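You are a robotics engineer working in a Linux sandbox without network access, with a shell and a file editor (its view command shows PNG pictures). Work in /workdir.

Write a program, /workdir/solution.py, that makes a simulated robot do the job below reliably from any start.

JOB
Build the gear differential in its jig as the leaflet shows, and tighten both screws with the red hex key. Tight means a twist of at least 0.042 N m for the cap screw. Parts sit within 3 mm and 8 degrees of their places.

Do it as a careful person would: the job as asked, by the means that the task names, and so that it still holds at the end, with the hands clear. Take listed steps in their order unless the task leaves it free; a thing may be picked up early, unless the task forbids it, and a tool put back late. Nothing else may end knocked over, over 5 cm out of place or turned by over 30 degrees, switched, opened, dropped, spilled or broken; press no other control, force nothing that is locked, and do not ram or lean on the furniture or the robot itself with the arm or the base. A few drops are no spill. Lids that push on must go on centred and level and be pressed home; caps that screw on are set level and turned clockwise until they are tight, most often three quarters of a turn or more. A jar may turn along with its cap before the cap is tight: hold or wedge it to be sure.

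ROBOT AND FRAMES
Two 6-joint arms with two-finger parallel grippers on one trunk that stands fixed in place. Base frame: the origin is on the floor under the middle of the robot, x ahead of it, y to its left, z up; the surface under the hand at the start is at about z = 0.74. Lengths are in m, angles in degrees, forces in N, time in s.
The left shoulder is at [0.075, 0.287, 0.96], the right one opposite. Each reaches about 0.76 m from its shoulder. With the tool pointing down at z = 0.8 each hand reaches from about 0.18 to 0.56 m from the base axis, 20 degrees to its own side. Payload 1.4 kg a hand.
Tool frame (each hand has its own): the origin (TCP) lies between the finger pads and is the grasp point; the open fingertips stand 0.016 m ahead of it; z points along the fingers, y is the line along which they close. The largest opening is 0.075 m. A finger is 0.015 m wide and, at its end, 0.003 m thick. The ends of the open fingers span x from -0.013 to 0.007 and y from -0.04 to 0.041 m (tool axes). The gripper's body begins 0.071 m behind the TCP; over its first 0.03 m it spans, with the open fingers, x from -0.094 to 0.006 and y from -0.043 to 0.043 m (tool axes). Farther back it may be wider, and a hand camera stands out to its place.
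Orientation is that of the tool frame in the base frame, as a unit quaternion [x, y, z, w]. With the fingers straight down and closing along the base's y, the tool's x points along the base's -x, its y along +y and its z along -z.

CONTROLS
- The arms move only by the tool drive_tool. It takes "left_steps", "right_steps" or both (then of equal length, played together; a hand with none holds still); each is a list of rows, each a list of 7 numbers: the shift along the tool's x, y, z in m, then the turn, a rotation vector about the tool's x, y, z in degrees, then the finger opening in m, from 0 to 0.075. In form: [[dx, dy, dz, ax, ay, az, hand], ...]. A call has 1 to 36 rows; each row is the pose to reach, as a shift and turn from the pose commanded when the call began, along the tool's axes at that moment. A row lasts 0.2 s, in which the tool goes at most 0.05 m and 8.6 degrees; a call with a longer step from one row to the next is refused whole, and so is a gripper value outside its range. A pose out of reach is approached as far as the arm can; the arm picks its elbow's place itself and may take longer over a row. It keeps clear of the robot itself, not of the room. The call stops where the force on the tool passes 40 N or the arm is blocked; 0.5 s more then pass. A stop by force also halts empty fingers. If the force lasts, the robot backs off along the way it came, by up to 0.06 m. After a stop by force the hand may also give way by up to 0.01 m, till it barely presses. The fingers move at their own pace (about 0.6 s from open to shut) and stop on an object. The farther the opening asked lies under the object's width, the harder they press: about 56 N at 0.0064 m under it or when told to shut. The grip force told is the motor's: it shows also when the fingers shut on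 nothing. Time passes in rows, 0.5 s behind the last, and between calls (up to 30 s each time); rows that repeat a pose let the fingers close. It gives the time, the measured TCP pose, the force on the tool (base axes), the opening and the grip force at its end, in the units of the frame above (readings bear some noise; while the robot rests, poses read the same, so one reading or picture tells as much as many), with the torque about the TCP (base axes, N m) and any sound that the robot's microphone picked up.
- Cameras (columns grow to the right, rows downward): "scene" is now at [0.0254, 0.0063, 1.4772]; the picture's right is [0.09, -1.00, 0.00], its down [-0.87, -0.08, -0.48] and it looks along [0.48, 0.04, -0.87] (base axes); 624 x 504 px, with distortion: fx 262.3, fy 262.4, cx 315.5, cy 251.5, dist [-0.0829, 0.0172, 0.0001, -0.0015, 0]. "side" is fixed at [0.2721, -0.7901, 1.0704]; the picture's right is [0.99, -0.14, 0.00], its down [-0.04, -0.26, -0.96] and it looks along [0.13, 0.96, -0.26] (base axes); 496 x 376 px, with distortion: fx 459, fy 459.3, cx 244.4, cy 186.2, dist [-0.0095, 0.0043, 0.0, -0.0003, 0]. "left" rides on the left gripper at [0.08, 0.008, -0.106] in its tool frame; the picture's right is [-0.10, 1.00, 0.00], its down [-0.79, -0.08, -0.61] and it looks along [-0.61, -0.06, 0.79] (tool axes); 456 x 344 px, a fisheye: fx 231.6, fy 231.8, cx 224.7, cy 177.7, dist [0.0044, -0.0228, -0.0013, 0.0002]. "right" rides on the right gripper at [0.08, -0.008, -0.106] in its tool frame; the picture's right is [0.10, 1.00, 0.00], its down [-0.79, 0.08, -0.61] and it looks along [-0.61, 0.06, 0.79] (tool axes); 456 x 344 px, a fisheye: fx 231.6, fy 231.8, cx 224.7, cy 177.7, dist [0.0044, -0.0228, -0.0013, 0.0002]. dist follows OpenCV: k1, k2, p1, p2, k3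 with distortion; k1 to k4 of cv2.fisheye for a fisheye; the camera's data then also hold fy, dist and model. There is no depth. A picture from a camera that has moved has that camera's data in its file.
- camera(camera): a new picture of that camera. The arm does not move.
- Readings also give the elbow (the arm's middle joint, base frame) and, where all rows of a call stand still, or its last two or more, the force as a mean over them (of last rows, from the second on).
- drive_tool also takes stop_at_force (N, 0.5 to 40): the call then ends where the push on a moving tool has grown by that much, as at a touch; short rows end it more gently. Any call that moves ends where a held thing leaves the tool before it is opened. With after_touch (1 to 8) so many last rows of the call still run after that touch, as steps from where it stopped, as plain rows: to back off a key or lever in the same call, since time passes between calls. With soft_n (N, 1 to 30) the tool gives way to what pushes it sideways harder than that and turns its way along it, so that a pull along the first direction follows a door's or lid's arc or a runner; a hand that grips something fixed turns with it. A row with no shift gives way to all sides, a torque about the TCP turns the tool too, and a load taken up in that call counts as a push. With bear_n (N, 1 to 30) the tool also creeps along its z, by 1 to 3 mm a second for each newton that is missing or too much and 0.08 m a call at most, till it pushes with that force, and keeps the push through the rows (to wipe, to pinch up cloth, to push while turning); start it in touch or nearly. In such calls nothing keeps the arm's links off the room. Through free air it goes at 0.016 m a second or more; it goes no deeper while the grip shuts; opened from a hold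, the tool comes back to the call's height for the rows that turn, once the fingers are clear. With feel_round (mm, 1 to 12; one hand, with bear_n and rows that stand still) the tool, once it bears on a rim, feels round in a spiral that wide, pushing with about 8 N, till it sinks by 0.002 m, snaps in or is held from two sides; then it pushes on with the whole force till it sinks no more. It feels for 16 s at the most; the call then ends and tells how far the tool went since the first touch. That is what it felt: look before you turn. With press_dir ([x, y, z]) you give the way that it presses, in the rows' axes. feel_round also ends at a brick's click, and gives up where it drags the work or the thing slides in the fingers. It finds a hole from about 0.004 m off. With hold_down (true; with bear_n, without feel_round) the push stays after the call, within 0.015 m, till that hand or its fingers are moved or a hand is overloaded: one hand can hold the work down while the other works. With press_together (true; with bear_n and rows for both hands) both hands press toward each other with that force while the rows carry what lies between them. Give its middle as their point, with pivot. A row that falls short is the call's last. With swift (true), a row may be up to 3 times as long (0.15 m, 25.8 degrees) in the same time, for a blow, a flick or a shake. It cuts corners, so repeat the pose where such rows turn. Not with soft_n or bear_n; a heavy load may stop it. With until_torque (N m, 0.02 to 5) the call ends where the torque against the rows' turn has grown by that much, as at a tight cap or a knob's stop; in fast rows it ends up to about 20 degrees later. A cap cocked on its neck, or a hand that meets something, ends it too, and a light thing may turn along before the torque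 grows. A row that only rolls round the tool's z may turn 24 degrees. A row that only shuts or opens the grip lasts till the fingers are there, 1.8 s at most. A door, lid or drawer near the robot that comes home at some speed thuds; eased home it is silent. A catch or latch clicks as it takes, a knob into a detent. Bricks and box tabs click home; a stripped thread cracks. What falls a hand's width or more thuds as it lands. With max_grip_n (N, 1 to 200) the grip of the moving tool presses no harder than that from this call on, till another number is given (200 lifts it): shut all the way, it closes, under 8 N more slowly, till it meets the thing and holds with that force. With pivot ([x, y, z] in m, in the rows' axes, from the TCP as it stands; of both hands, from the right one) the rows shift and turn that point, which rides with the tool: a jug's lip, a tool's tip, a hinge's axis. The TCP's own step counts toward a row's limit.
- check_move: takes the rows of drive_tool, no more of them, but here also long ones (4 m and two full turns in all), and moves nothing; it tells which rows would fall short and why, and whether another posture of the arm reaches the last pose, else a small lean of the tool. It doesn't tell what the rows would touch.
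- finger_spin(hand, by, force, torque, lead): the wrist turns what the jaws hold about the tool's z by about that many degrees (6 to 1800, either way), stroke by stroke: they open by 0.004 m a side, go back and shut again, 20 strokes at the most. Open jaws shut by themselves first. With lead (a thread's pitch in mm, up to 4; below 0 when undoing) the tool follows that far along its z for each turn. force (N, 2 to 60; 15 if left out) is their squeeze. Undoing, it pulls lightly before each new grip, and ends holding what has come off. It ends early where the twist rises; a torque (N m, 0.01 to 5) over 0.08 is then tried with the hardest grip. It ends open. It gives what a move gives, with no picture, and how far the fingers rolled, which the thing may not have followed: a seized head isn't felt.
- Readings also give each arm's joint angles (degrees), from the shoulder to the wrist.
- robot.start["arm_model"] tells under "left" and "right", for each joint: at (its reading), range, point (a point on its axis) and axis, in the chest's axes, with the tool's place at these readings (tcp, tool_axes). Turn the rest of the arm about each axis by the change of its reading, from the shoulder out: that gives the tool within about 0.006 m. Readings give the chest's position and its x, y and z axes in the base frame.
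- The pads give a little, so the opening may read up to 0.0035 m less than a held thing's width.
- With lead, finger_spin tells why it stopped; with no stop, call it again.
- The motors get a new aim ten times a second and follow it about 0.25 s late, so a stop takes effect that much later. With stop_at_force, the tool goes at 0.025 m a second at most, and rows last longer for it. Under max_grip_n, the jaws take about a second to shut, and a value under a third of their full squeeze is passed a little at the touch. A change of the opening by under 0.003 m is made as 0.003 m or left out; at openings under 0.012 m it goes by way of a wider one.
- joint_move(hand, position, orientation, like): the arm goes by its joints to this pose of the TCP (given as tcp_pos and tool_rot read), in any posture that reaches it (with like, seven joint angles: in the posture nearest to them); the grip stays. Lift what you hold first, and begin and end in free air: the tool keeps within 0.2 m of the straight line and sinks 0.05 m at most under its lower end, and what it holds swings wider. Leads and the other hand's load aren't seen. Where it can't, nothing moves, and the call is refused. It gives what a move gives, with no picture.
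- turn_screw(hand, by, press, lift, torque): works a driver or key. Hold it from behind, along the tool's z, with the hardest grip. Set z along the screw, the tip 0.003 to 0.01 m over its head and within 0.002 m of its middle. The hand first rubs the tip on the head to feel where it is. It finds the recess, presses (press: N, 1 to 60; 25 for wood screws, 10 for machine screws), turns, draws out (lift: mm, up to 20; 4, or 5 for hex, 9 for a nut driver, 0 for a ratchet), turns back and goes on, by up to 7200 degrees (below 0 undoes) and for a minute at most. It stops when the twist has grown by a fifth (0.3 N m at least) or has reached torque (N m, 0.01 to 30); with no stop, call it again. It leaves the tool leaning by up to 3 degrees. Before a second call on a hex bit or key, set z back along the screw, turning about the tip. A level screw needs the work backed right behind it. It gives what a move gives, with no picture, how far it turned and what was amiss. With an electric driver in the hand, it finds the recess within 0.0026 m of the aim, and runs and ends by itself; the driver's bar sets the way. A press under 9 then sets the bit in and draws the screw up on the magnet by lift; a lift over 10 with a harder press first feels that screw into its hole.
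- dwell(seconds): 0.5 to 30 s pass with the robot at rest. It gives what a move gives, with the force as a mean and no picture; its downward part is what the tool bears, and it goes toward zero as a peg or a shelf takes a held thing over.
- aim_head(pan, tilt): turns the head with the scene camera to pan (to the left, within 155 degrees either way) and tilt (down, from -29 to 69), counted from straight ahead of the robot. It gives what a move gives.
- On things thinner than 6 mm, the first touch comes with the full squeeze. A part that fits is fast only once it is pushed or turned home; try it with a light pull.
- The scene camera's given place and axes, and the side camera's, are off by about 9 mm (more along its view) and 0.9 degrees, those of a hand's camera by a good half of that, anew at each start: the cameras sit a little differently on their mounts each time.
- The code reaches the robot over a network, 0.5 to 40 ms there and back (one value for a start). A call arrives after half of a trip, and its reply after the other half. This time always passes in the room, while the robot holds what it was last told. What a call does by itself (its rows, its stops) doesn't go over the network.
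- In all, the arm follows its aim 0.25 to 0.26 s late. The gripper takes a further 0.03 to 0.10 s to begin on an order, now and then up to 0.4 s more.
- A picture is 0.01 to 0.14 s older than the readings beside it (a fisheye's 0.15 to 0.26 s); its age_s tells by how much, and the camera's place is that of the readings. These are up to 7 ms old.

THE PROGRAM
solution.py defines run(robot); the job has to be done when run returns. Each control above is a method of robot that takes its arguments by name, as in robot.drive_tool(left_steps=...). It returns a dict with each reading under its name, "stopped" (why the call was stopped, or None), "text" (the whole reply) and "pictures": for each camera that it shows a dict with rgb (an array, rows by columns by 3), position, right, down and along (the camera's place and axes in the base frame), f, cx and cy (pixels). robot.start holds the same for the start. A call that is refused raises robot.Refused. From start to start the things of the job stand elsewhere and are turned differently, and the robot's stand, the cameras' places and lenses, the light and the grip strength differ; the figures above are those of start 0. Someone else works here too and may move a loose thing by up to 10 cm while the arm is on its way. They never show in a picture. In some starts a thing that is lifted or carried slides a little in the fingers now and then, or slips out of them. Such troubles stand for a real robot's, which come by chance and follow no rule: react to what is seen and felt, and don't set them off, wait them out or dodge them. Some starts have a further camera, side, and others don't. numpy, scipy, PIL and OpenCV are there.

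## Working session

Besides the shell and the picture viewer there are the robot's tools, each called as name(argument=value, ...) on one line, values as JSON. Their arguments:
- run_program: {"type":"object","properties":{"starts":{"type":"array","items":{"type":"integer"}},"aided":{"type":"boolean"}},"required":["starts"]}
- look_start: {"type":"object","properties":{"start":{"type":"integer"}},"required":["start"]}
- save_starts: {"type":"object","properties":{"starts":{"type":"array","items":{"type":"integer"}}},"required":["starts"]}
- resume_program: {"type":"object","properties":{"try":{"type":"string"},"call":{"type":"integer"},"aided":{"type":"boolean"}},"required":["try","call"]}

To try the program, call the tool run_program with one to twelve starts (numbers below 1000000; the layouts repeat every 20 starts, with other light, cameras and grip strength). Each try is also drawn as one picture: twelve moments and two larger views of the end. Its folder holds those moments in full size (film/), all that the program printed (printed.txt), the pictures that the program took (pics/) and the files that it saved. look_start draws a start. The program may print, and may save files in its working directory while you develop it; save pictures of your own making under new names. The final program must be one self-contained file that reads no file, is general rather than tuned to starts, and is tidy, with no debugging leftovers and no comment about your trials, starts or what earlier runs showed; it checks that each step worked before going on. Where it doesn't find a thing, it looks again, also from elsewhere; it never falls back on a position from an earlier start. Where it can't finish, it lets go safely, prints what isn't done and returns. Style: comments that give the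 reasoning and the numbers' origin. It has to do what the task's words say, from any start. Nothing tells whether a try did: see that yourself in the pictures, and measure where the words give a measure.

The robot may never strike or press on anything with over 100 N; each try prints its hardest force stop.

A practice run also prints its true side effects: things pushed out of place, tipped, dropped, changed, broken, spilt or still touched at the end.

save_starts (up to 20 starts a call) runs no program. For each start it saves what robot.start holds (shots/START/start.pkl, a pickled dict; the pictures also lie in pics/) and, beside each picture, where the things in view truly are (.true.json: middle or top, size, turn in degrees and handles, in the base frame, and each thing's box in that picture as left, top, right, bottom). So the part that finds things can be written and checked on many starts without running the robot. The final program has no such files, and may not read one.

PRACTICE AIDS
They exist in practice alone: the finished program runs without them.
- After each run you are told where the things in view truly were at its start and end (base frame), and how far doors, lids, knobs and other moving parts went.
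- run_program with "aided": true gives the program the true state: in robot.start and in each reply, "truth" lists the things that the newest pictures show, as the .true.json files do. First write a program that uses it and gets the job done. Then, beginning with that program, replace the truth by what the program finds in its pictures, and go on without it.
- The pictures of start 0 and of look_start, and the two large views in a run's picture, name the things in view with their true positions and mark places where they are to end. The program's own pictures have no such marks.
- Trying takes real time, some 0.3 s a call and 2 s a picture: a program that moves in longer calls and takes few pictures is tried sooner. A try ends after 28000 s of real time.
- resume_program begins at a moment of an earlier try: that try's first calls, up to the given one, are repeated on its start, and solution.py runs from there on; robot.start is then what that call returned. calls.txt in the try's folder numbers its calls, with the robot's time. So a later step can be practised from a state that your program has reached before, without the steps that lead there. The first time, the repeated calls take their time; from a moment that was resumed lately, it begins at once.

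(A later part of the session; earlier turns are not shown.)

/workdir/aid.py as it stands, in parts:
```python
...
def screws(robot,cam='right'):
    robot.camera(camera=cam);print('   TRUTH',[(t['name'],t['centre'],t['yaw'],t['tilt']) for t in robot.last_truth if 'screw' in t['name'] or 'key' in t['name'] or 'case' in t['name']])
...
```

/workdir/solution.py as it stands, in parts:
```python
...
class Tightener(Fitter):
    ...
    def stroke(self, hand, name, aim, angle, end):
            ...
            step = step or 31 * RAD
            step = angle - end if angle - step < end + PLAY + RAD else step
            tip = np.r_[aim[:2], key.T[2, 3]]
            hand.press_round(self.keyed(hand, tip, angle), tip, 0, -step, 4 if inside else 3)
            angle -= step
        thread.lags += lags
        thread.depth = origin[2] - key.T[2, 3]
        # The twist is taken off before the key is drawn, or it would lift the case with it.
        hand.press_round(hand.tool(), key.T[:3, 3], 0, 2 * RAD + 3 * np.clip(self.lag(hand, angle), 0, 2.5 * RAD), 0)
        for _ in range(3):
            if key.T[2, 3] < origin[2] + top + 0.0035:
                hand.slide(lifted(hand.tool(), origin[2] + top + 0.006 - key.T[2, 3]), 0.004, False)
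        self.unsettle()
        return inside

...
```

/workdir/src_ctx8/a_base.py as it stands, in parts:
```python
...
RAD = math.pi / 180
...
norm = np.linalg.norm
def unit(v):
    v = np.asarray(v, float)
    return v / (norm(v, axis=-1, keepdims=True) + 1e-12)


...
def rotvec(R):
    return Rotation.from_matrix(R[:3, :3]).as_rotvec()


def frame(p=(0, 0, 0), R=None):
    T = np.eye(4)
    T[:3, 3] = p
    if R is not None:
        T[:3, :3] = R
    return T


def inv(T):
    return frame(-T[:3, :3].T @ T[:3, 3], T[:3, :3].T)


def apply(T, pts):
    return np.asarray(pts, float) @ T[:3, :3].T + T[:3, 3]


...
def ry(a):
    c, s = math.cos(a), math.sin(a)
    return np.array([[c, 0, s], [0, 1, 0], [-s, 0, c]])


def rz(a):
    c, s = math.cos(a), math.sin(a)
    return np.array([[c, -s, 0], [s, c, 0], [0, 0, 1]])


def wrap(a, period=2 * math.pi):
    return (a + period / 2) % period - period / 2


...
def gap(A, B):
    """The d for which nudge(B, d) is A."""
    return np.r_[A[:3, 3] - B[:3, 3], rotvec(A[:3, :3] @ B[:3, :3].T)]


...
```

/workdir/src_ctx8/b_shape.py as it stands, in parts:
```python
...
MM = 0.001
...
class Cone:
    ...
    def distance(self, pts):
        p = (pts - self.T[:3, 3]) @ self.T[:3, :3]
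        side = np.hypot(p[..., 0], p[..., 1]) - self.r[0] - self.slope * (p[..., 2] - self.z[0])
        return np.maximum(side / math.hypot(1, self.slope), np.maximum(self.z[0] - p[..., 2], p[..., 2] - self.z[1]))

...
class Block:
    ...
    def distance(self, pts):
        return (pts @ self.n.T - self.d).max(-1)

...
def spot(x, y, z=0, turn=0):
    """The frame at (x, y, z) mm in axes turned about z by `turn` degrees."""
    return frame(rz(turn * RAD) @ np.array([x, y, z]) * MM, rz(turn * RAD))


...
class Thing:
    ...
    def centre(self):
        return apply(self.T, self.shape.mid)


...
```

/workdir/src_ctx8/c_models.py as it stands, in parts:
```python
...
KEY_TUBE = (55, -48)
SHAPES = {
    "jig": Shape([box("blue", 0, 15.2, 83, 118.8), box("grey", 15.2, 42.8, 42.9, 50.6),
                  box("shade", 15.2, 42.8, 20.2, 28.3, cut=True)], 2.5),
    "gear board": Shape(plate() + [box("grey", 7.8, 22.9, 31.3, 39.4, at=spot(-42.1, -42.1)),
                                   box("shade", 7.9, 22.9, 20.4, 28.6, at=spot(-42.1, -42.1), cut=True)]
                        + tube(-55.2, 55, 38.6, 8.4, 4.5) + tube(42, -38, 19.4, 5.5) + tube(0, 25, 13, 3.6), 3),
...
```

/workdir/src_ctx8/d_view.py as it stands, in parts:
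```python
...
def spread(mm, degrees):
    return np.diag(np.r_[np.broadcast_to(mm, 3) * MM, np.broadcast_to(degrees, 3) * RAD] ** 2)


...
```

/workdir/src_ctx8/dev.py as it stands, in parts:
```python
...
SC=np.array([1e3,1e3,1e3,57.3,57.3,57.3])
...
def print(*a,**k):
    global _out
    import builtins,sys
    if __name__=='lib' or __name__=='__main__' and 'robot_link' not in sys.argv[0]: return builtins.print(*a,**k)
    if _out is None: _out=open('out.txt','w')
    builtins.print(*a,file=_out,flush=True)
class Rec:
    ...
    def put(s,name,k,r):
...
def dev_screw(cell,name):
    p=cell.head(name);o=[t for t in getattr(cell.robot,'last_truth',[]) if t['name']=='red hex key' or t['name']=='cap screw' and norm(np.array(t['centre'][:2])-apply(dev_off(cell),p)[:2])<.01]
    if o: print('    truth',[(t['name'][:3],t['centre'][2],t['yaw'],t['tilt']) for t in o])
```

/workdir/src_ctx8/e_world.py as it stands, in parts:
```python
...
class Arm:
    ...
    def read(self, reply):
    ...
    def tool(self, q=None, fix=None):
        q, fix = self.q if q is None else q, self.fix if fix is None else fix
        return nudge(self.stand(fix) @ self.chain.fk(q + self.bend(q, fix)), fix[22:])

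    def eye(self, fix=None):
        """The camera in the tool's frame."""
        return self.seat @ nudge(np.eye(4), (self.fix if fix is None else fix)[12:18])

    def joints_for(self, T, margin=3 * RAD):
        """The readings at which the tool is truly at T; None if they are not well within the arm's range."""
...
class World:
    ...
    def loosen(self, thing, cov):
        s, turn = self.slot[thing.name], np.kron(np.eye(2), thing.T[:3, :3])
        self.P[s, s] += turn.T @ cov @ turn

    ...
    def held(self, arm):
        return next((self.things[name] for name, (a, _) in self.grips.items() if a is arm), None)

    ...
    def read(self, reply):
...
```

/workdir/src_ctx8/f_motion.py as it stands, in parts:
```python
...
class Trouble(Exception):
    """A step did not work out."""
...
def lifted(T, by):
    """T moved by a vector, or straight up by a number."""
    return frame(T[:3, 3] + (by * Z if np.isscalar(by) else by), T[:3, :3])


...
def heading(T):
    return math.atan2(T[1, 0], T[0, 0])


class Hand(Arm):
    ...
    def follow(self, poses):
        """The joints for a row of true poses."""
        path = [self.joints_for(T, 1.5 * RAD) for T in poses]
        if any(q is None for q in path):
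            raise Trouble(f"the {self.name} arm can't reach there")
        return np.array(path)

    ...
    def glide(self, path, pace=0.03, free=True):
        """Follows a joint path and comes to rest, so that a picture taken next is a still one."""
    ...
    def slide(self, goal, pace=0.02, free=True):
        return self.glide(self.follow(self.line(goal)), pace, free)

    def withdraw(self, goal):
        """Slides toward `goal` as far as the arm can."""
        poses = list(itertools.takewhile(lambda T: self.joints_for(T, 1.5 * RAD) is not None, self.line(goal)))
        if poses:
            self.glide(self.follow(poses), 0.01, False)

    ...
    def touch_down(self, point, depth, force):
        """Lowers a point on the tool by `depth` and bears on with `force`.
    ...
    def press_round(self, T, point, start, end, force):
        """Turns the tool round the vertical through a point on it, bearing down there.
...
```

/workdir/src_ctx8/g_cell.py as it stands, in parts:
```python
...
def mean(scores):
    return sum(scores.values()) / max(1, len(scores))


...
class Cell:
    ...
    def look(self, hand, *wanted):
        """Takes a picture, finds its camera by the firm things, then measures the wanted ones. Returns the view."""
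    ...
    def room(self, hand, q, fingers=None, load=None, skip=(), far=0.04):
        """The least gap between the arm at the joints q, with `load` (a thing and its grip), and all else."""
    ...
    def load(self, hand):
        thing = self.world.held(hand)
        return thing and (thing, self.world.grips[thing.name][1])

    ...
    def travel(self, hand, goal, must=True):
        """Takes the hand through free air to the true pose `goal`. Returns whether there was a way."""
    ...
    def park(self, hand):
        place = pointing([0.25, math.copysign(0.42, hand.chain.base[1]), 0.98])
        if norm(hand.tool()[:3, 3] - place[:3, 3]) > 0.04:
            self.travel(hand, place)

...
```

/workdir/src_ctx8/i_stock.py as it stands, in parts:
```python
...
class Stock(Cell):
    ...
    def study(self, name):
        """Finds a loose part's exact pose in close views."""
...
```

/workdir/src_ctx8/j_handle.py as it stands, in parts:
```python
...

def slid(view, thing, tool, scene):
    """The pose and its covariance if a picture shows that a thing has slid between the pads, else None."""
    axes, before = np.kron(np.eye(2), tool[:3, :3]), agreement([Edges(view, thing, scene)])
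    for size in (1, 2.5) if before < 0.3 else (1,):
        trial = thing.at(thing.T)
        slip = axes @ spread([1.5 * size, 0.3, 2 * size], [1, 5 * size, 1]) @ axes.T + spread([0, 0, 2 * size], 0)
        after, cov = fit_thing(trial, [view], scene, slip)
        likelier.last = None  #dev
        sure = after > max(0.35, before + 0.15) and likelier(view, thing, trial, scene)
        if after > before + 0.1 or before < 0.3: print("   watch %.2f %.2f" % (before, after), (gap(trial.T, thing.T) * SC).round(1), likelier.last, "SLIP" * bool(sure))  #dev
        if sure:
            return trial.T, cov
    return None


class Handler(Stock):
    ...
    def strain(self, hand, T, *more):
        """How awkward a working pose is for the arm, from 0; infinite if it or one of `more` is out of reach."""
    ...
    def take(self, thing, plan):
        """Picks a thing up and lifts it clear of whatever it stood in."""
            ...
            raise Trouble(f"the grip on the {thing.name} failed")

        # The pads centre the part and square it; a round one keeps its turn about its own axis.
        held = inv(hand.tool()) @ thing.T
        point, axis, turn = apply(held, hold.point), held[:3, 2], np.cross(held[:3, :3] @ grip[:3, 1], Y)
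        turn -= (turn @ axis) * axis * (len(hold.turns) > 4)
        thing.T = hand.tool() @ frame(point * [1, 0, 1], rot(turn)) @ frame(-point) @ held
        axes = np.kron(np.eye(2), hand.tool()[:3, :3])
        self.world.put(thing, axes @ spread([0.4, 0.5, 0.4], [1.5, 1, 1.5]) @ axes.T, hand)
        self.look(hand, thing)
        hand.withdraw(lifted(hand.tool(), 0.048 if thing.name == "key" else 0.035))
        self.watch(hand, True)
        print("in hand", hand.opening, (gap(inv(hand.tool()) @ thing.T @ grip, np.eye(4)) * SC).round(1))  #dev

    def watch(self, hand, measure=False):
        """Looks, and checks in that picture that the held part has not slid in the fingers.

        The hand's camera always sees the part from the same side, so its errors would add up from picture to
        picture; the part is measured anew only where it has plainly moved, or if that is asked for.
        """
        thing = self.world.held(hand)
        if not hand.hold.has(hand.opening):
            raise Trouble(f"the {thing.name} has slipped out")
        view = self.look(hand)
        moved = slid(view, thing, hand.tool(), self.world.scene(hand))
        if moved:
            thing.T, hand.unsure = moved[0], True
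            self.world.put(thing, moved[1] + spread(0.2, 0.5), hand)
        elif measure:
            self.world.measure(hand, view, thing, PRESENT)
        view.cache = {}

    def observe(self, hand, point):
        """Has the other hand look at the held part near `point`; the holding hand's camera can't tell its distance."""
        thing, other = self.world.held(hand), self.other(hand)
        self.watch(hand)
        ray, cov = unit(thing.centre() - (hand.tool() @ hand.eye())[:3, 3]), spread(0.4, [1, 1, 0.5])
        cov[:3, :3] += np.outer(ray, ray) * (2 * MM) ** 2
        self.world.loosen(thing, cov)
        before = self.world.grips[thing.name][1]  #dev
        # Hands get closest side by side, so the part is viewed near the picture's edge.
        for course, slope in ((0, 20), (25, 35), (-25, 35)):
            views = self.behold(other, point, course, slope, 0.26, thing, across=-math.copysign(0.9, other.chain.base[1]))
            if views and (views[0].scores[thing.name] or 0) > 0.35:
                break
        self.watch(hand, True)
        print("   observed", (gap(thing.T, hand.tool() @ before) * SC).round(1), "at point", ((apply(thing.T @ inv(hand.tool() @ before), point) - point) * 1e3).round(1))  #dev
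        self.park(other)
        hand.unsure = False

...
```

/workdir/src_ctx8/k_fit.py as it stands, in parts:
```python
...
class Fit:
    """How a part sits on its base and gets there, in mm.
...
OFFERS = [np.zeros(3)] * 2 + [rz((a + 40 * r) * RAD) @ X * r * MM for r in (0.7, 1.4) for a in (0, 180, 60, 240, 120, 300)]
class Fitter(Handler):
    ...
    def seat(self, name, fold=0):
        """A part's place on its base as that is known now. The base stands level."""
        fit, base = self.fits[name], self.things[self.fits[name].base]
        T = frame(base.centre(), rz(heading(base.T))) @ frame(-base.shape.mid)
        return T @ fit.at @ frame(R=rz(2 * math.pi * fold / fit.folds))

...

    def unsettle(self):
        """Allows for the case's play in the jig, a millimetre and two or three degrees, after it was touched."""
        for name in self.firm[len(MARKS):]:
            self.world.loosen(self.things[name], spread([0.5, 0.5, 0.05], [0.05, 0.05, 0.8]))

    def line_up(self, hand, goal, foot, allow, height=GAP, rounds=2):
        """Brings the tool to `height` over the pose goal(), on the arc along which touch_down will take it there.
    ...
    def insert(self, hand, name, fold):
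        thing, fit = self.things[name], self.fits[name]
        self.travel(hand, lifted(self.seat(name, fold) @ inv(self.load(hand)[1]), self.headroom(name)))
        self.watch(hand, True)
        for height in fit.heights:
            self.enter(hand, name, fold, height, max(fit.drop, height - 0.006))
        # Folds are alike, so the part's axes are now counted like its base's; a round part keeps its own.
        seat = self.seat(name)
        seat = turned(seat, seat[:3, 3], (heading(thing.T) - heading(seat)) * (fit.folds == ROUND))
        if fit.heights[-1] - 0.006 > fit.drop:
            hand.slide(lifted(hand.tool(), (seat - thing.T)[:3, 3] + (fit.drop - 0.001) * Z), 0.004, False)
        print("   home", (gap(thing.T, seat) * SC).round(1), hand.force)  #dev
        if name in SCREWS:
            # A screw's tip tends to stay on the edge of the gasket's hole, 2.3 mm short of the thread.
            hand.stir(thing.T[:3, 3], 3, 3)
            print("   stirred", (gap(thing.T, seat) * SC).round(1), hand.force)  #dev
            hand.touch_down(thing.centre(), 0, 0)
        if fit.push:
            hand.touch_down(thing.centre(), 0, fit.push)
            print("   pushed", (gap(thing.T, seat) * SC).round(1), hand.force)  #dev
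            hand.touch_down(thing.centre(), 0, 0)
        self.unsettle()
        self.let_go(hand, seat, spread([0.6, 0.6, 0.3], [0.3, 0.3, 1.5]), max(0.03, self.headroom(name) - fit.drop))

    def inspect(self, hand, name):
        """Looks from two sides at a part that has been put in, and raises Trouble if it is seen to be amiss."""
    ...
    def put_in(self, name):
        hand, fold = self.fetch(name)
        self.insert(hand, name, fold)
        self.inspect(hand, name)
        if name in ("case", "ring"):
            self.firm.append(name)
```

```bash
cd /workdir; cat > src/l_key.py <<'EOF'


# ---------------------------------------------------------------------------- tightening

SCREW_RUN = 4.5 * MM  # from the start of its thread to tight
THREAD = 0.7 * MM / (2 * math.pi)  # advance per radian
SOCKET = 2.3 * MM  # how much lower the key reads in a screw's socket than on its head
YIELD = 1.8 * MM  # how much lower than it is a key reads while the soft arm presses it on
SIXTH = 60 * RAD  # the key fits again after this turn, give or take 10 degrees
LEEWAY = 6 * RAD  # tried to either side of the heading at which the key should fit
# The wrist gives by a degree for each 0.175 N m, and that lag is read more surely than the torque. This much of
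# it, twice running, is four times the twist that is asked for and a third of what the thread bears.
TIGHT = 1.1 * RAD


class Thread:
    """What has been felt of one screw."""

    def __init__(self):
        self.head = -YIELD * Z  # where the key reads on the middle of the head, against the head before it is run down
        self.phase = None  # a heading at which the key fits the socket
        self.turned = 0
        self.lags = []  # (heading, lag) of the turning key; a loose screw leaves only the arm's own friction
        self.strained = 0  # how often in a row the lag has been that of a tight screw
        self.doubted = False

    def run(self):
        """The share of its way that the screw has gone, by the count of its turns."""
        return self.turned * THREAD / SCREW_RUN

    def usual(self, angle):
        near = [lag for at, lag in self.lags if abs(wrap(at - angle)) < 16 * RAD]
        return min(np.median(near), 0.8 * RAD) if len(near) > 2 else 0.3 * RAD

    def offer(self, misses, start):
        """The heading, near `start` or up to a sixth past it, and the shift at which the key is tried next."""
        if self.phase is not None and misses < 10:
            angle = start + wrap(self.phase - start, SIXTH) + (0, LEEWAY, -LEEWAY)[misses % 3]
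        else:
            angle = start - 23 * RAD * misses % SIXTH
        return angle - SIXTH * (angle > start + LEEWAY + 3 * RAD), OFFERS[max(0, misses % 17 - 2) % len(OFFERS)]


class Tightener(Fitter):
    """Works the screws with the key: strokes, with the key lifted out and turned back between them."""

    def __init__(self, robot):
        super().__init__(robot)
        self.threads = {name: Thread() for name in SCREWS}

    def head(self, name):
        """The top of a screw that stands on the start of its thread."""
        return apply(self.seat(name), SHAPES["screw"].hi * Z)

    def sweep(self, hand, grip, name, margin, careful=False):
        """The headings (start, end) of the longest stroke of whole sixths that a hand can make on a screw, or None."""
        key, top, fine = self.things["key"], self.head(name), []
        skip = name, "ring", "case", "gasket", "left", "right"
        for angle in np.arange(0, 360, 5) * RAD:
            low, high = (hand.joints_for(frame(top + up * Z, rz(angle)) @ grip, margin) for up in (-0.008, 0.008))
            fine.append(low is not None and high is not None and abs(low[4]) < 70 * RAD
                        and (not careful or self.room(hand, low, None, (key, inv(grip)), skip, 0.007) > 0.005))
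        count, first = max((len(list(itertools.takewhile(bool, (fine * 2)[i:i + 72]))), i) for i in range(72))
        middle, half = (first + (count - 1) / 2) * 5 * RAD - LEEWAY / 2, (count - 2) // 12 * SIXTH / 2
        return (middle + half, middle - half) if half > 0 else None

    def key_hand(self):
        return self.world.grips["key"][0] if "key" in self.world.grips else None

    def fetch_key(self):
        """Takes the key with the lean that gives the longest strokes on both screws. Returns the hand."""
        key, rated = self.study("key"), {}
        if "key" not in self.fits:
            board = self.things["flange board"]
            self.fits["key"] = Fit(board.name, spot(*KEY_TUBE, 7.9) @ frame(R=rz(heading(key.T) - heading(board.T))), 1, [35.5], 10)
        if key.T[2, 2] < 0.7:
            self.put_in("key")
            key = self.study("key")
        home = lifted(self.seat("key"), self.fits["key"].drop)

        def uses(hand, grip):
            way = hand, *grip[2, :3].round(3)
            if way not in rated:
                # The strokes should stay well within the arm's range, also if the key comes to sit a little askew.
                strokes = [self.sweep(hand, grip @ frame(R=ry(askew * RAD)), name, margin * RAD)
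                           for name in SCREWS for askew, margin in ((0, 5), (-4, 8), (4, 8))]
                costs = [1.5 / (stroke[0] - stroke[1]) if stroke else 3 for stroke in strokes]
                rated[way] = sum(costs) if all(strokes[::3]) else math.inf
            cost = rated[way] + self.strain(hand, home @ grip, lifted(home @ grip, 0.045))
            return [(cost, home)] * int(cost < math.inf)

        plan = self.plan(key, uses)
        if plan is None:
            raise Trouble("no grip on the key reaches the screws")
        self.take(key, plan)
        return plan.hand

    def return_key(self):
        hand = self.key_hand()
        if hand:
            self.insert(hand, "key", 0)
            self.inspect(hand, "key")
        else:
            self.put_in("key")

    def keyed(self, hand, tip, angle):
        """The tool's pose with the key upright, at that heading and with its tip at that point."""
        return frame(tip, rz(angle)) @ inv(self.load(hand)[1])

    def swing(self, hand, tip, angle, ends):
        """Takes the key round to a heading between the `ends` of its stroke, with its tip at that point."""
        middle = np.mean(ends)
        angles = np.linspace(middle + wrap(heading(self.things["key"].T) - middle), angle, 30)
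        hand.glide(hand.follow(self.keyed(hand, tip, between) for between in angles), 0.04)

    def gauge(self, hand, name):
        """Measures the key in the fingers, over a screw, and returns the ends of the stroke that it allows.

        The other hand sees it from the side only, so it is shown to it at two headings.
        """
        def ends():
            grip = inv(self.load(hand)[1])
            found = self.sweep(hand, grip, name, 7 * RAD, True) or self.sweep(hand, grip, name, 4.5 * RAD, True)
            if found is None:
                self.return_key()
                raise Trouble(f"the key has no room to turn the {name}")
            return found

        tip, stroke = self.head(name) + 0.008 * Z, ends()
        low, high = (self.keyed(hand, tip + up * Z, np.mean(stroke)) for up in (0, 0.025))
        if norm(self.things["key"].T[:3, 3] - tip) > 0.03:
            self.park(self.other(hand))
            self.travel(hand, low if hand.joints_for(high) is None else high)
            self.watch(hand)
            hand.slide(low, 0.01)
        else:
            self.swing(hand, tip, np.mean(stroke), stroke)
        self.observe(hand, tip + 0.03 * Z)
        stroke = ends()
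        self.swing(hand, tip, stroke[0], stroke)
        self.observe(hand, tip + 0.03 * Z, 0.1)
        print("sweep", name, hand.name, np.round(np.array(stroke) / RAD))  #dev
        return stroke

    def feel(self, hand, name, shift, angle, ends, height=3.3 * MM):
        """Sets the key down on a screw, off its middle by `shift`. Returns where it reads against the head."""
        key, thread = self.things["key"], self.threads[name]

        def aim():
            return self.head(name) + thread.head + shift

        self.swing(hand, aim() + (height + 0.003) * Z, angle, ends)
        self.line_up(hand, lambda: self.keyed(hand, aim(), angle), np.zeros(3),
                     np.r_[0.25 * MM, 0.25 * MM, 0.7 * MM, RAD, RAD, 2 * RAD], height, 1)
        hover = key.T[:3, 3] - aim()  #dev
        hand.touch_down(key.T[:3, 3], key.T[2, 3] - aim()[2], 3)
        print(" feel %4.0f %4.0f" % (angle / RAD, heading(key.T) / RAD), "head", (thread.head * 1e3).round(1), "shift", (shift * 1e3).round(1), "hover", (hover * 1e3).round(1), "off", ((key.T[:3, 3] - aim() + shift) * 1e3).round(1))  #dev
        return key.T[:3, 3] - aim() + shift

    def draw(self, hand, name):
        """Lifts the key straight off a screw."""
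        clear = (self.head(name) + self.threads[name].head)[2] + 0.0035
        for _ in range(3):
            if self.things["key"].T[2, 3] < clear:
                hand.slide(lifted(hand.tool(), clear + 0.0025 - self.things["key"].T[2, 3]), 0.004, False)

    def lag(self, hand, angle):
        """How far the key is short of a heading.

        A tip that is held to one side also turns the wrist, but not about the line from the tip to the wrist.
        """
        key = self.things["key"]
        line = apply(hand.tool(), -hand.chain.tip) - key.T[:3, 3]
        return rotvec(key.T[:3, :3] @ rz(-angle)) @ line / line[2]

    def stroke(self, hand, name, angle, end):
        """Turns the key, in its socket, from one heading to another or until the screw is tight.

        Returns whether it stayed in the socket.
        """
        key, thread, origin = self.things["key"], self.threads[name], self.head(name)
        step, inside, lags = SIXTH / 2, True, []
        while inside and thread.strained < 2 and angle > end + RAD:
            step = angle - end if angle - step < end + 8 * RAD else step
            tip = np.r_[(origin + thread.head)[:2], key.T[2, 3]]
            hand.press_round(self.keyed(hand, tip, angle), tip, 0, -step, 4)
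            angle, thread.turned, thread.head[2] = angle - step, thread.turned + step, thread.head[2] - THREAD * step
            off = key.T[:3, 3] - origin - thread.head
            # The arm's errors change by up to 5 mm along a stroke.
            inside = abs(off[2] + SOCKET) < 1.8 * MM and norm(off[:2]) < 8 * MM
            lags.append((angle, self.lag(hand, angle)))
            # A screw that can't be down yet has to resist twice as hard to count as tight.
            excess = (lags[-1][1] - thread.usual(angle)) / (1 if thread.run() > 0.7 else 2)
            thread.strained = thread.strained + 1 if excess > TIGHT else 0
            step = 12 * RAD if excess > TIGHT / 2 else SIXTH / 2
            print("    %4.0f" % (angle / RAD), (off * 1e3).round(1), "lag %.2f ex %.2f" % (lags[-1][1] / RAD, excess / RAD), "in" * int(inside), hand.force, hand.torque)  #dev
        thread.lags += lags
        # The twist is taken off before the key is drawn, or it would lift the case with it.
        if self.lag(hand, angle) > thread.usual(angle) + TIGHT / 4:
            hand.press_round(hand.tool(), key.T[:3, 3], 0, 2 * RAD + 3 * min(self.lag(hand, angle), 2.5 * RAD), 0)
        thread.phase = heading(key.T) if inside else None
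        return inside

    def tighten(self, name):
        """Runs a screw down until it is tight.

        Nothing shows whether the key is in the socket but its height, so each time it has been measured anew it
        first feels for the rim of the head.
        """
        hand, thread = self.key_hand() or self.fetch_key(), self.threads[name]
        thread.strained = misses = patience = 0
        most = max(thread.run(), 0.9) + 0.5
        while thread.strained < 2 and misses < 34 and thread.run() < most:
            if patience <= 0:
                ends, thread.head[:2], patience = self.gauge(hand, name), 0, 7
                rim = 1.8 * MM * unit((self.head(name) - self.things["ring"].centre()) * [1, 1, 0])
                thread.head[2] += self.feel(hand, name, rim, ends[0] - SIXTH / 2, ends, 5 * MM)[2]
                self.draw(hand, name)
            angle, shift = thread.offer(misses, ends[0])
            off = self.feel(hand, name, shift, angle, ends)
            misses, patience = misses + 1, patience - 1
            if off[2] < -SOCKET - 1.2 * MM:
                patience = 0
            elif off[2] < -0.6 * SOCKET:
                thread.head += np.r_[0.3 * off[:2] + 0.3 * shift[:2], 0.4 * (off[2] + SOCKET)]
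                thread.head[:2] = thread.head[:2].clip(-1.5 * MM, 1.5 * MM)
                misses, patience = (0, 3) if self.stroke(hand, name, angle, ends[1]) else (misses, 0)
                self.unsettle(0.2)
                # Past its run, the key may only seem to be in the socket.
                patience *= thread.run() < most - 0.25
            else:
                thread.head[2] += max(0, off[2])
            self.draw(hand, name)
            print("   misses %d run %.2f" % (misses, thread.run()))  #dev
            dev_screw(self, name)  #dev
        hand.withdraw(lifted(hand.tool(), 0.03))
        if thread.strained < 2:
            raise Trouble(f"the {name} does not get tight")
        if thread.run() < 0.7 and not thread.doubted:
            thread.doubted = True
            raise Trouble(f"the {name} binds while it stands high")
        self.things[name].T = lifted(self.things[name].T, -SCREW_RUN)
EOF
python3 - <<'EOF'
import re
def sub(f,a,b):
    s=open(f).read();assert s.count(a)==1,(f,a,s.count(a));open(f,'w').write(s.replace(a,b))
f='src/j_handle.py'
sub(f,'''        self.world.put(thing, axes @ spread([0.4, 0.5, 0.4], [1.5, 1, 1.5]) @ axes.T, hand)
        self.look(hand, thing)
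        hand.withdraw(lifted(hand.tool(), 0.048 if thing.name == "key" else 0.035))
''','''        self.world.put(thing, axes @ spread([0.4, 0.5, 0.4], [1.5, 1, 1.5]) @ axes.T, hand)
        self.look(hand, *[thing] * (thing.name != "key"))
        hand.withdraw(lifted(hand.tool(), 0.048 if thing.name == "key" else 0.035))
''')
sub(f,'''        picture; the part is measured anew only where it has plainly moved, or if that is asked for.
        """''','''        picture; the part is measured anew only where it has plainly moved, or if that is asked for. Of the key
        it sees only the handle, which tells too little of the tip.
        """''')
sub(f,'''        view = self.look(hand)
        moved = slid(''','''        view = self.look(hand)
        if thing.name == "key":
            return
        moved = slid(''')
sub(f,'''    def observe(self, hand, point):
        """Has the other hand look at the held part near `point`; the holding hand's camera can't tell its distance."""
        thing, other = self.world.held(hand), self.other(hand)
        self.watch(hand)
        ray, cov = unit(thing.centre() - (hand.tool() @ hand.eye())[:3, 3]), spread(0.4, [1, 1, 0.5])
        cov[:3, :3] += np.outer(ray, ray) * (2 * MM) ** 2
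        self.world.loosen(thing, cov)
        before = self.world.grips[thing.name][1]  #dev
        # Hands get closest side by side, so the part is viewed near the picture's edge.
        for course, slope in ((0, 20), (25, 35), (-25, 35)):
''','''    def observe(self, hand, point, doubt=1):
        """Has the other hand look at the held part near `point`; the holding hand's camera can't tell its distance."""
        thing, other = self.world.held(hand), self.other(hand)
        self.watch(hand)
        if thing.name == "key":
            cov = sliding(thing, hand.tool(), hand.hold.point)
        else:
            ray, cov = unit(thing.centre() - (hand.tool() @ hand.eye())[:3, 3]), spread(0.4, [1, 1, 0.5])
            cov[:3, :3] += np.outer(ray, ray) * (2 * MM) ** 2
        before = self.world.grips[thing.name][1]  #dev
        # Hands get closest side by side, so the part is viewed near the picture's edge.
        for course, slope in ((0, 20), (25, 35), (-25, 35)):
            self.world.loosen(thing, cov * doubt ** 2)
''')
sub(f,'''def slid(view, thing, tool, scene):''','''def sliding(thing, tool, point):
    """The covariance of a thing's pose if it may have slid between the pads and turned about its `point` there."""
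    axes = np.kron(np.eye(2), tool[:3, :3])
    axes[:3, 3:] = np.cross(tool[:3, :3].T, thing.centre() - apply(thing.T, point)).T
    return axes @ spread([1.5, 0.2, 2], [0.4, 4, 0.4]) @ axes.T


def slid(view, thing, tool, scene):''')
f='src/k_fit.py'
sub(f,'''    def unsettle(self):''','''    def unsettle(self, turn=0.8):''')
sub(f,'''[0.05, 0.05, 0.8]))''','''[0.05, 0.05, turn]))''')
sub(f,'''        self.watch(hand, True)
        for height in fit.heights:''','''        self.watch(hand, True)
        hand.unsure |= name == "key"
        for height in fit.heights:''')
sub(f,'''        print("   home", (gap(thing.T, seat) * SC).round(1), hand.force)  #dev
''','''        print("   home", (gap(thing.T, seat) * SC).round(1), hand.force)  #dev
        if name == "key" and thing.T[2, 3] > seat[2, 3] + fit.drop + 0.006:
            raise Trouble("the key sticks high in its holder")
''')
EOF
cat lib.py | head -30; cat ds.py
```

```text
import glob,os,sys,pickle
for _f in sorted(glob.glob('/workdir/src/[a-z]_*.py'))+['/workdir/src/dev.py']: exec(compile(open(_f).read(),_f,'exec'))
from mont import mont
def overlay(v,things,others=(),k=2,box=None,gamma=1):
    im=v.rgb[:,:,::-1].copy()
    if gamma!=1: im=((im/255.)**gamma*255).astype(np.uint8)
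    x0,y0,x1,y1=box if box is not None else (0,0,im.shape[1],im.shape[0])
    M=np.array([[k,0,-k*x0+(k-1)/2],[0,k,-k*y0+(k-1)/2]],float)
    im=cv2.warpAffine(im,M,(int((x1-x0)*k),int((y1-y0)*k)),flags=cv2.INTER_CUBIC)
    for t in things:
        e=Edges(v,t,list(others)+list(things),most=3000)
        for p,n in zip(e.px@M[:,:2].T+M[:,2],e.n):
            d=np.array([n[1],-n[0]])*0.8
            cv2.line(im,tuple(np.int32((p-d)*16)),tuple(np.int32((p+d)*16)),(255,0,255),1,cv2.LINE_AA,4)
    return im
def around(v,p,r):
    c=v.project(np.array(p,float));w=r/norm(p-v.T[:3,3])*v.f[0];return (c[0]-w,c[1]-w,c[0]+w,c[1]+w)
def crop(v,things,p,r,size=300,others=(),gamma=1):
    b=around(v,p,r);return cv2.resize(overlay(v,things,others,size/(b[2]-b[0]),b,gamma),(size,size))
from lib import *
from lib import _tm
def dataset(run):
    L=load_log(run);tr={}
    for e in L:
        for t in e[2].get('truth') or []:
            tr[(t['name'],tuple(np.round(np.array(t['centre'])/.004)))]=t
    T=[]
    for t in tr.values():
        if not any(o['name']==t['name'] and norm(np.array(o['centre'])-t['centre'])<.004 for o in T): T.append(t)
    V=[dev_load(f)[0] for f in sorted(glob.glob(run+'/v/*.pkl'))]
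    sc=[e[2]['pictures']['scene'] for e in L if 'scene' in (e[2].get('pictures') or {})][-1]
    return T,V,sc,L
RUNS=[r for r in sorted(glob.glob('/workdir/runs/012_*')) if os.path.isdir(r+'/v')]
if __name__=='__main__':
    kind,r=sys.argv[1],float(sys.argv[2])*MM;ims=[]
    for run in RUNS:
        T,V,sc,L=dataset(run)
        for t in T:
            if kind not in t['name']: continue
            p=np.array(t['centre']);print(run[-2:],{k:v for k,v in t.items() if k not in('name','box','handles')})
            vs=[v for v in V if v.usable(v.project(p)[None])[0] and trace(v.own,v.T[:3,3],unit(p-v.T[:3,3])[None])[2][0]<0]
            vs.sort(key=lambda v:norm(v.T[:3,3]-p))
            for v in vs[:int(sys.argv[3])]:
                im=crop(v,[],p,r,150,gamma=.85);cv2.putText(im,run[-2:]+' %d'%t['tilt'],(2,12),0,.4,(0,0,255));ims.append(im)
    mont(ims,'view/a.png',1,12)
```

```bash
cd /workdir; python3 - <<'EOF'
def sub(f,a,b):
    s=open(f).read();assert s.count(a)==1,(f,a,s.count(a));open(f,'w').write(s.replace(a,b))
f='src/l_key.py'
sub(f,'''        if self.lag(hand, angle) > thread.usual(angle) + TIGHT / 4:
            hand.press_round(hand.tool(), key.T[:3, 3], 0, 2 * RAD + 3 * min(self.lag(hand, angle), 2.5 * RAD), 0)
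''','''        hand.press_round(hand.tool(), key.T[:3, 3], 0, 2 * RAD + 3 * np.clip(self.lag(hand, angle), 0, 2.5 * RAD), 0)
''')
sub(f,'''        middle, half = (first + (count - 1) / 2) * 5 * RAD - LEEWAY / 2,''','''        middle, half = (first + (count - 1) / 2) * 5 * RAD - LEEWAY / 4,''')
sub(f,'''name, 7 * RAD, True) or self.sweep(hand, grip, name, 4.5 * RAD, True)''','''name, 6.5 * RAD, True) or self.sweep(hand, grip, name, 4.5 * RAD, True)''')
sub(f,'''        most = max(thread.run(), 0.9) + 0.5
''','''        most = max(thread.run(), 0.85) + 0.25
''')
sub(f,'''                ends, thread.head[:2], patience = self.gauge(hand, name), 0, 7
''','''                ends, patience = self.gauge(hand, name), 7
                thread.head = -(YIELD + min(thread.run(), 1) * SCREW_RUN) * Z
''')
sub(f,'''                thread.head[2] += self.feel(hand, name, rim, ends[0] - SIXTH / 2, ends, 5 * MM)[2]
''','''                thread.head[2] += max(-2 * MM, self.feel(hand, name, rim, ends[0] - SIXTH / 2, ends, 5 * MM)[2])
''')
sub(f,'''self.stroke(hand, name, angle, ends[1]) else''','''self.stroke(hand, name, angle, ends[1] - LEEWAY / 2) else''')
sub(f,'''                # Past its run, the key may only seem to be in the socket.
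                patience *= thread.run() < most - 0.25
''','')
EOF
grep -n -B6 -A25 "inspect 0" runs/036_start84/out.txt | sed -n '28,110p' | cut -c1-200; echo; grep -h "inspect" runs/036_*/out.txt | cut -c1-110 | head -120 | awk '{printf "%s\n",$0}' | wc -l
```

```text
248- look 127 left gear board 0.96|jig 0.91|lower sun 0.51 [ 0.2  0.2 -0.2  0.1 -0.1  0. ] v1.2 m1 
249-  settle 0 [ 0.08  0.61 -0.46  0.48  0.2  -0.  ]
250-gripped 0.0264 [-0.1 -0.7  0.4 -0.4 -0.2 -0. ]
251- look 129 left gear board 0.96|jig 0.91|lower sun 0.47 [ 0.4  0.4 -0.3 -0.   0.6 -0. ] v1.5 m1 
252- look 131 left gear board 0.97|jig 0.95 
--
261-   hover 0 [ 0.6 -0.4 34.1  0.2 -0.5  0.1]
262- touch [-1.   0.9 25.6  0.6  0.1  0.1]
263- down [ 0.5  0.1 23.8  0.2 -0.2  0.1] [0.5 0.4 0.5]
264-   home [ 0.5  0.1 23.8  0.2 -0.2  0. ] [0.5 0.4 0.5]
265- look 148 left jig 0.77|case 0.77|flange board 0.96|lower sun 0.21 [ 0.4 -0.  -0.4 -0.   0.1 -0. ] v1.1 m1 
266- look 150 left jig 0.75|gear board 0.98|flange board 0.97|case 0.80|lower sun 0.22 [ 0.2  0.  -1.2 -0.   0.  -0. ] v1.1 m2 
267:   inspect 0: 0.35 [-0.3  0.7 -0.7 -3.5 -3.6  0. ] off [-2.2  1.  -0.8]
268-   inspect 4: 0.40 [-0.4  0.7  0.5 -5.1 -5.1  0. ] off [-2.8  1.6  0.4]
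269-   inspect 9: 0.42 [-0.6  2.4  2.2 -1.4 -9.   0. ] off [-4.3  2.   2. ]
270-   inspect 14: 0.12 [ 0.1  0.1 13.8  1.1 -0.3  0. ] off [-0.7 -1.  13.8]
271-   inspect 19: 0.13 [-0.4  0.8 14.3  1.7  0.2 -0. ] off [-1.  -0.6 14.3]
272-   inspect 24: 0.18 [-3.  -0.7 30.8  0.  11.9 -0. ] off [ 0.2 -1.6 30.4]
273-   inspect 29: 0.22 [-3.7  3.5 36.  10.3  8.3 -0. ] off [-1.7 -0.7 35.5]
274-  THING lower sun placed [504.8 -30.5 777.1] tilt 0 yaw -30 | truth [ 0.2  0.5 -0.1] tilt 0 yaw -136
275-the lower sun does not sit right; trying again
276- look 154 right jig 0.84|gear board 0.98|flange board 0.99|case 0.73|lower sun 0.39 [-0.   0.3  0.1 -0.7  0.2 -0.1] v1.8 m0 
277- look 156 right jig 0.73|case 0.71|gear board 0.95|lower sun 0.30 [ 0.2 -0.1 -0.2 -0.2  0.3 -0. ] v1.7 m0 
278- look 158 right flange board 0.97|jig 0.81|gear board 0.96|case 0.71|lower sun 0.30 [ 0.2 -0.  -0.3 -0.4 -0.1 -0. ] v1.3 m0 
279- look 160 right flange board 0.75|jig 0.70|gear board 0.94|case 0.78 
280- look 162 right flange board 0.91|jig 0.69|gear board 0.96|case 0.69 
281- look 164 right flange board 0.99|jig 0.86|gear board 0.97|case 0.75 
282- look 166 right flange board 0.95|jig 0.88|gear board 0.97|case 0.78 
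283-   spot sun [ 465. -182.  746.] 0.25
284-   spot sun [ 459. -155.  784.] 0.18
285-   spot sun [537.   4. 776.] 0.11
286-   spot sun [ 441. -173.  776.] 0.1
287-     pose -0.09 0.44 -> 0.11 2 0.8 [ 463.6 -180.2  760.4] tilt 0 -> 10 rest -3.3
288-     pose 0.01 0.32 -> -0.02 2 0.4 [ 456.9 -180.6  753.6] tilt 90 -> 88 rest -4.2
289-     pose -0.15 0.48 -> 0.09 2 0.8 [ 463.  -194.3  758.8] tilt 120 -> 117 rest -3.8
290-     pose -0.13 0.39 -> 0.03 2 0.7 [ 456.8 -183.4  758.8] tilt 30 -> 23 rest -3.8
291-     pose -0.16 0.36 -> -0.04 2 0.6 [ 455.2 -184.7  759.9] tilt 105 -> 105 rest -4.3
292-     pose -0.08 0.49 -> 0.06 2 0.6 [ 464.5 -197.6  752.7] tilt 90 -> 82 rest -4.3

91
```

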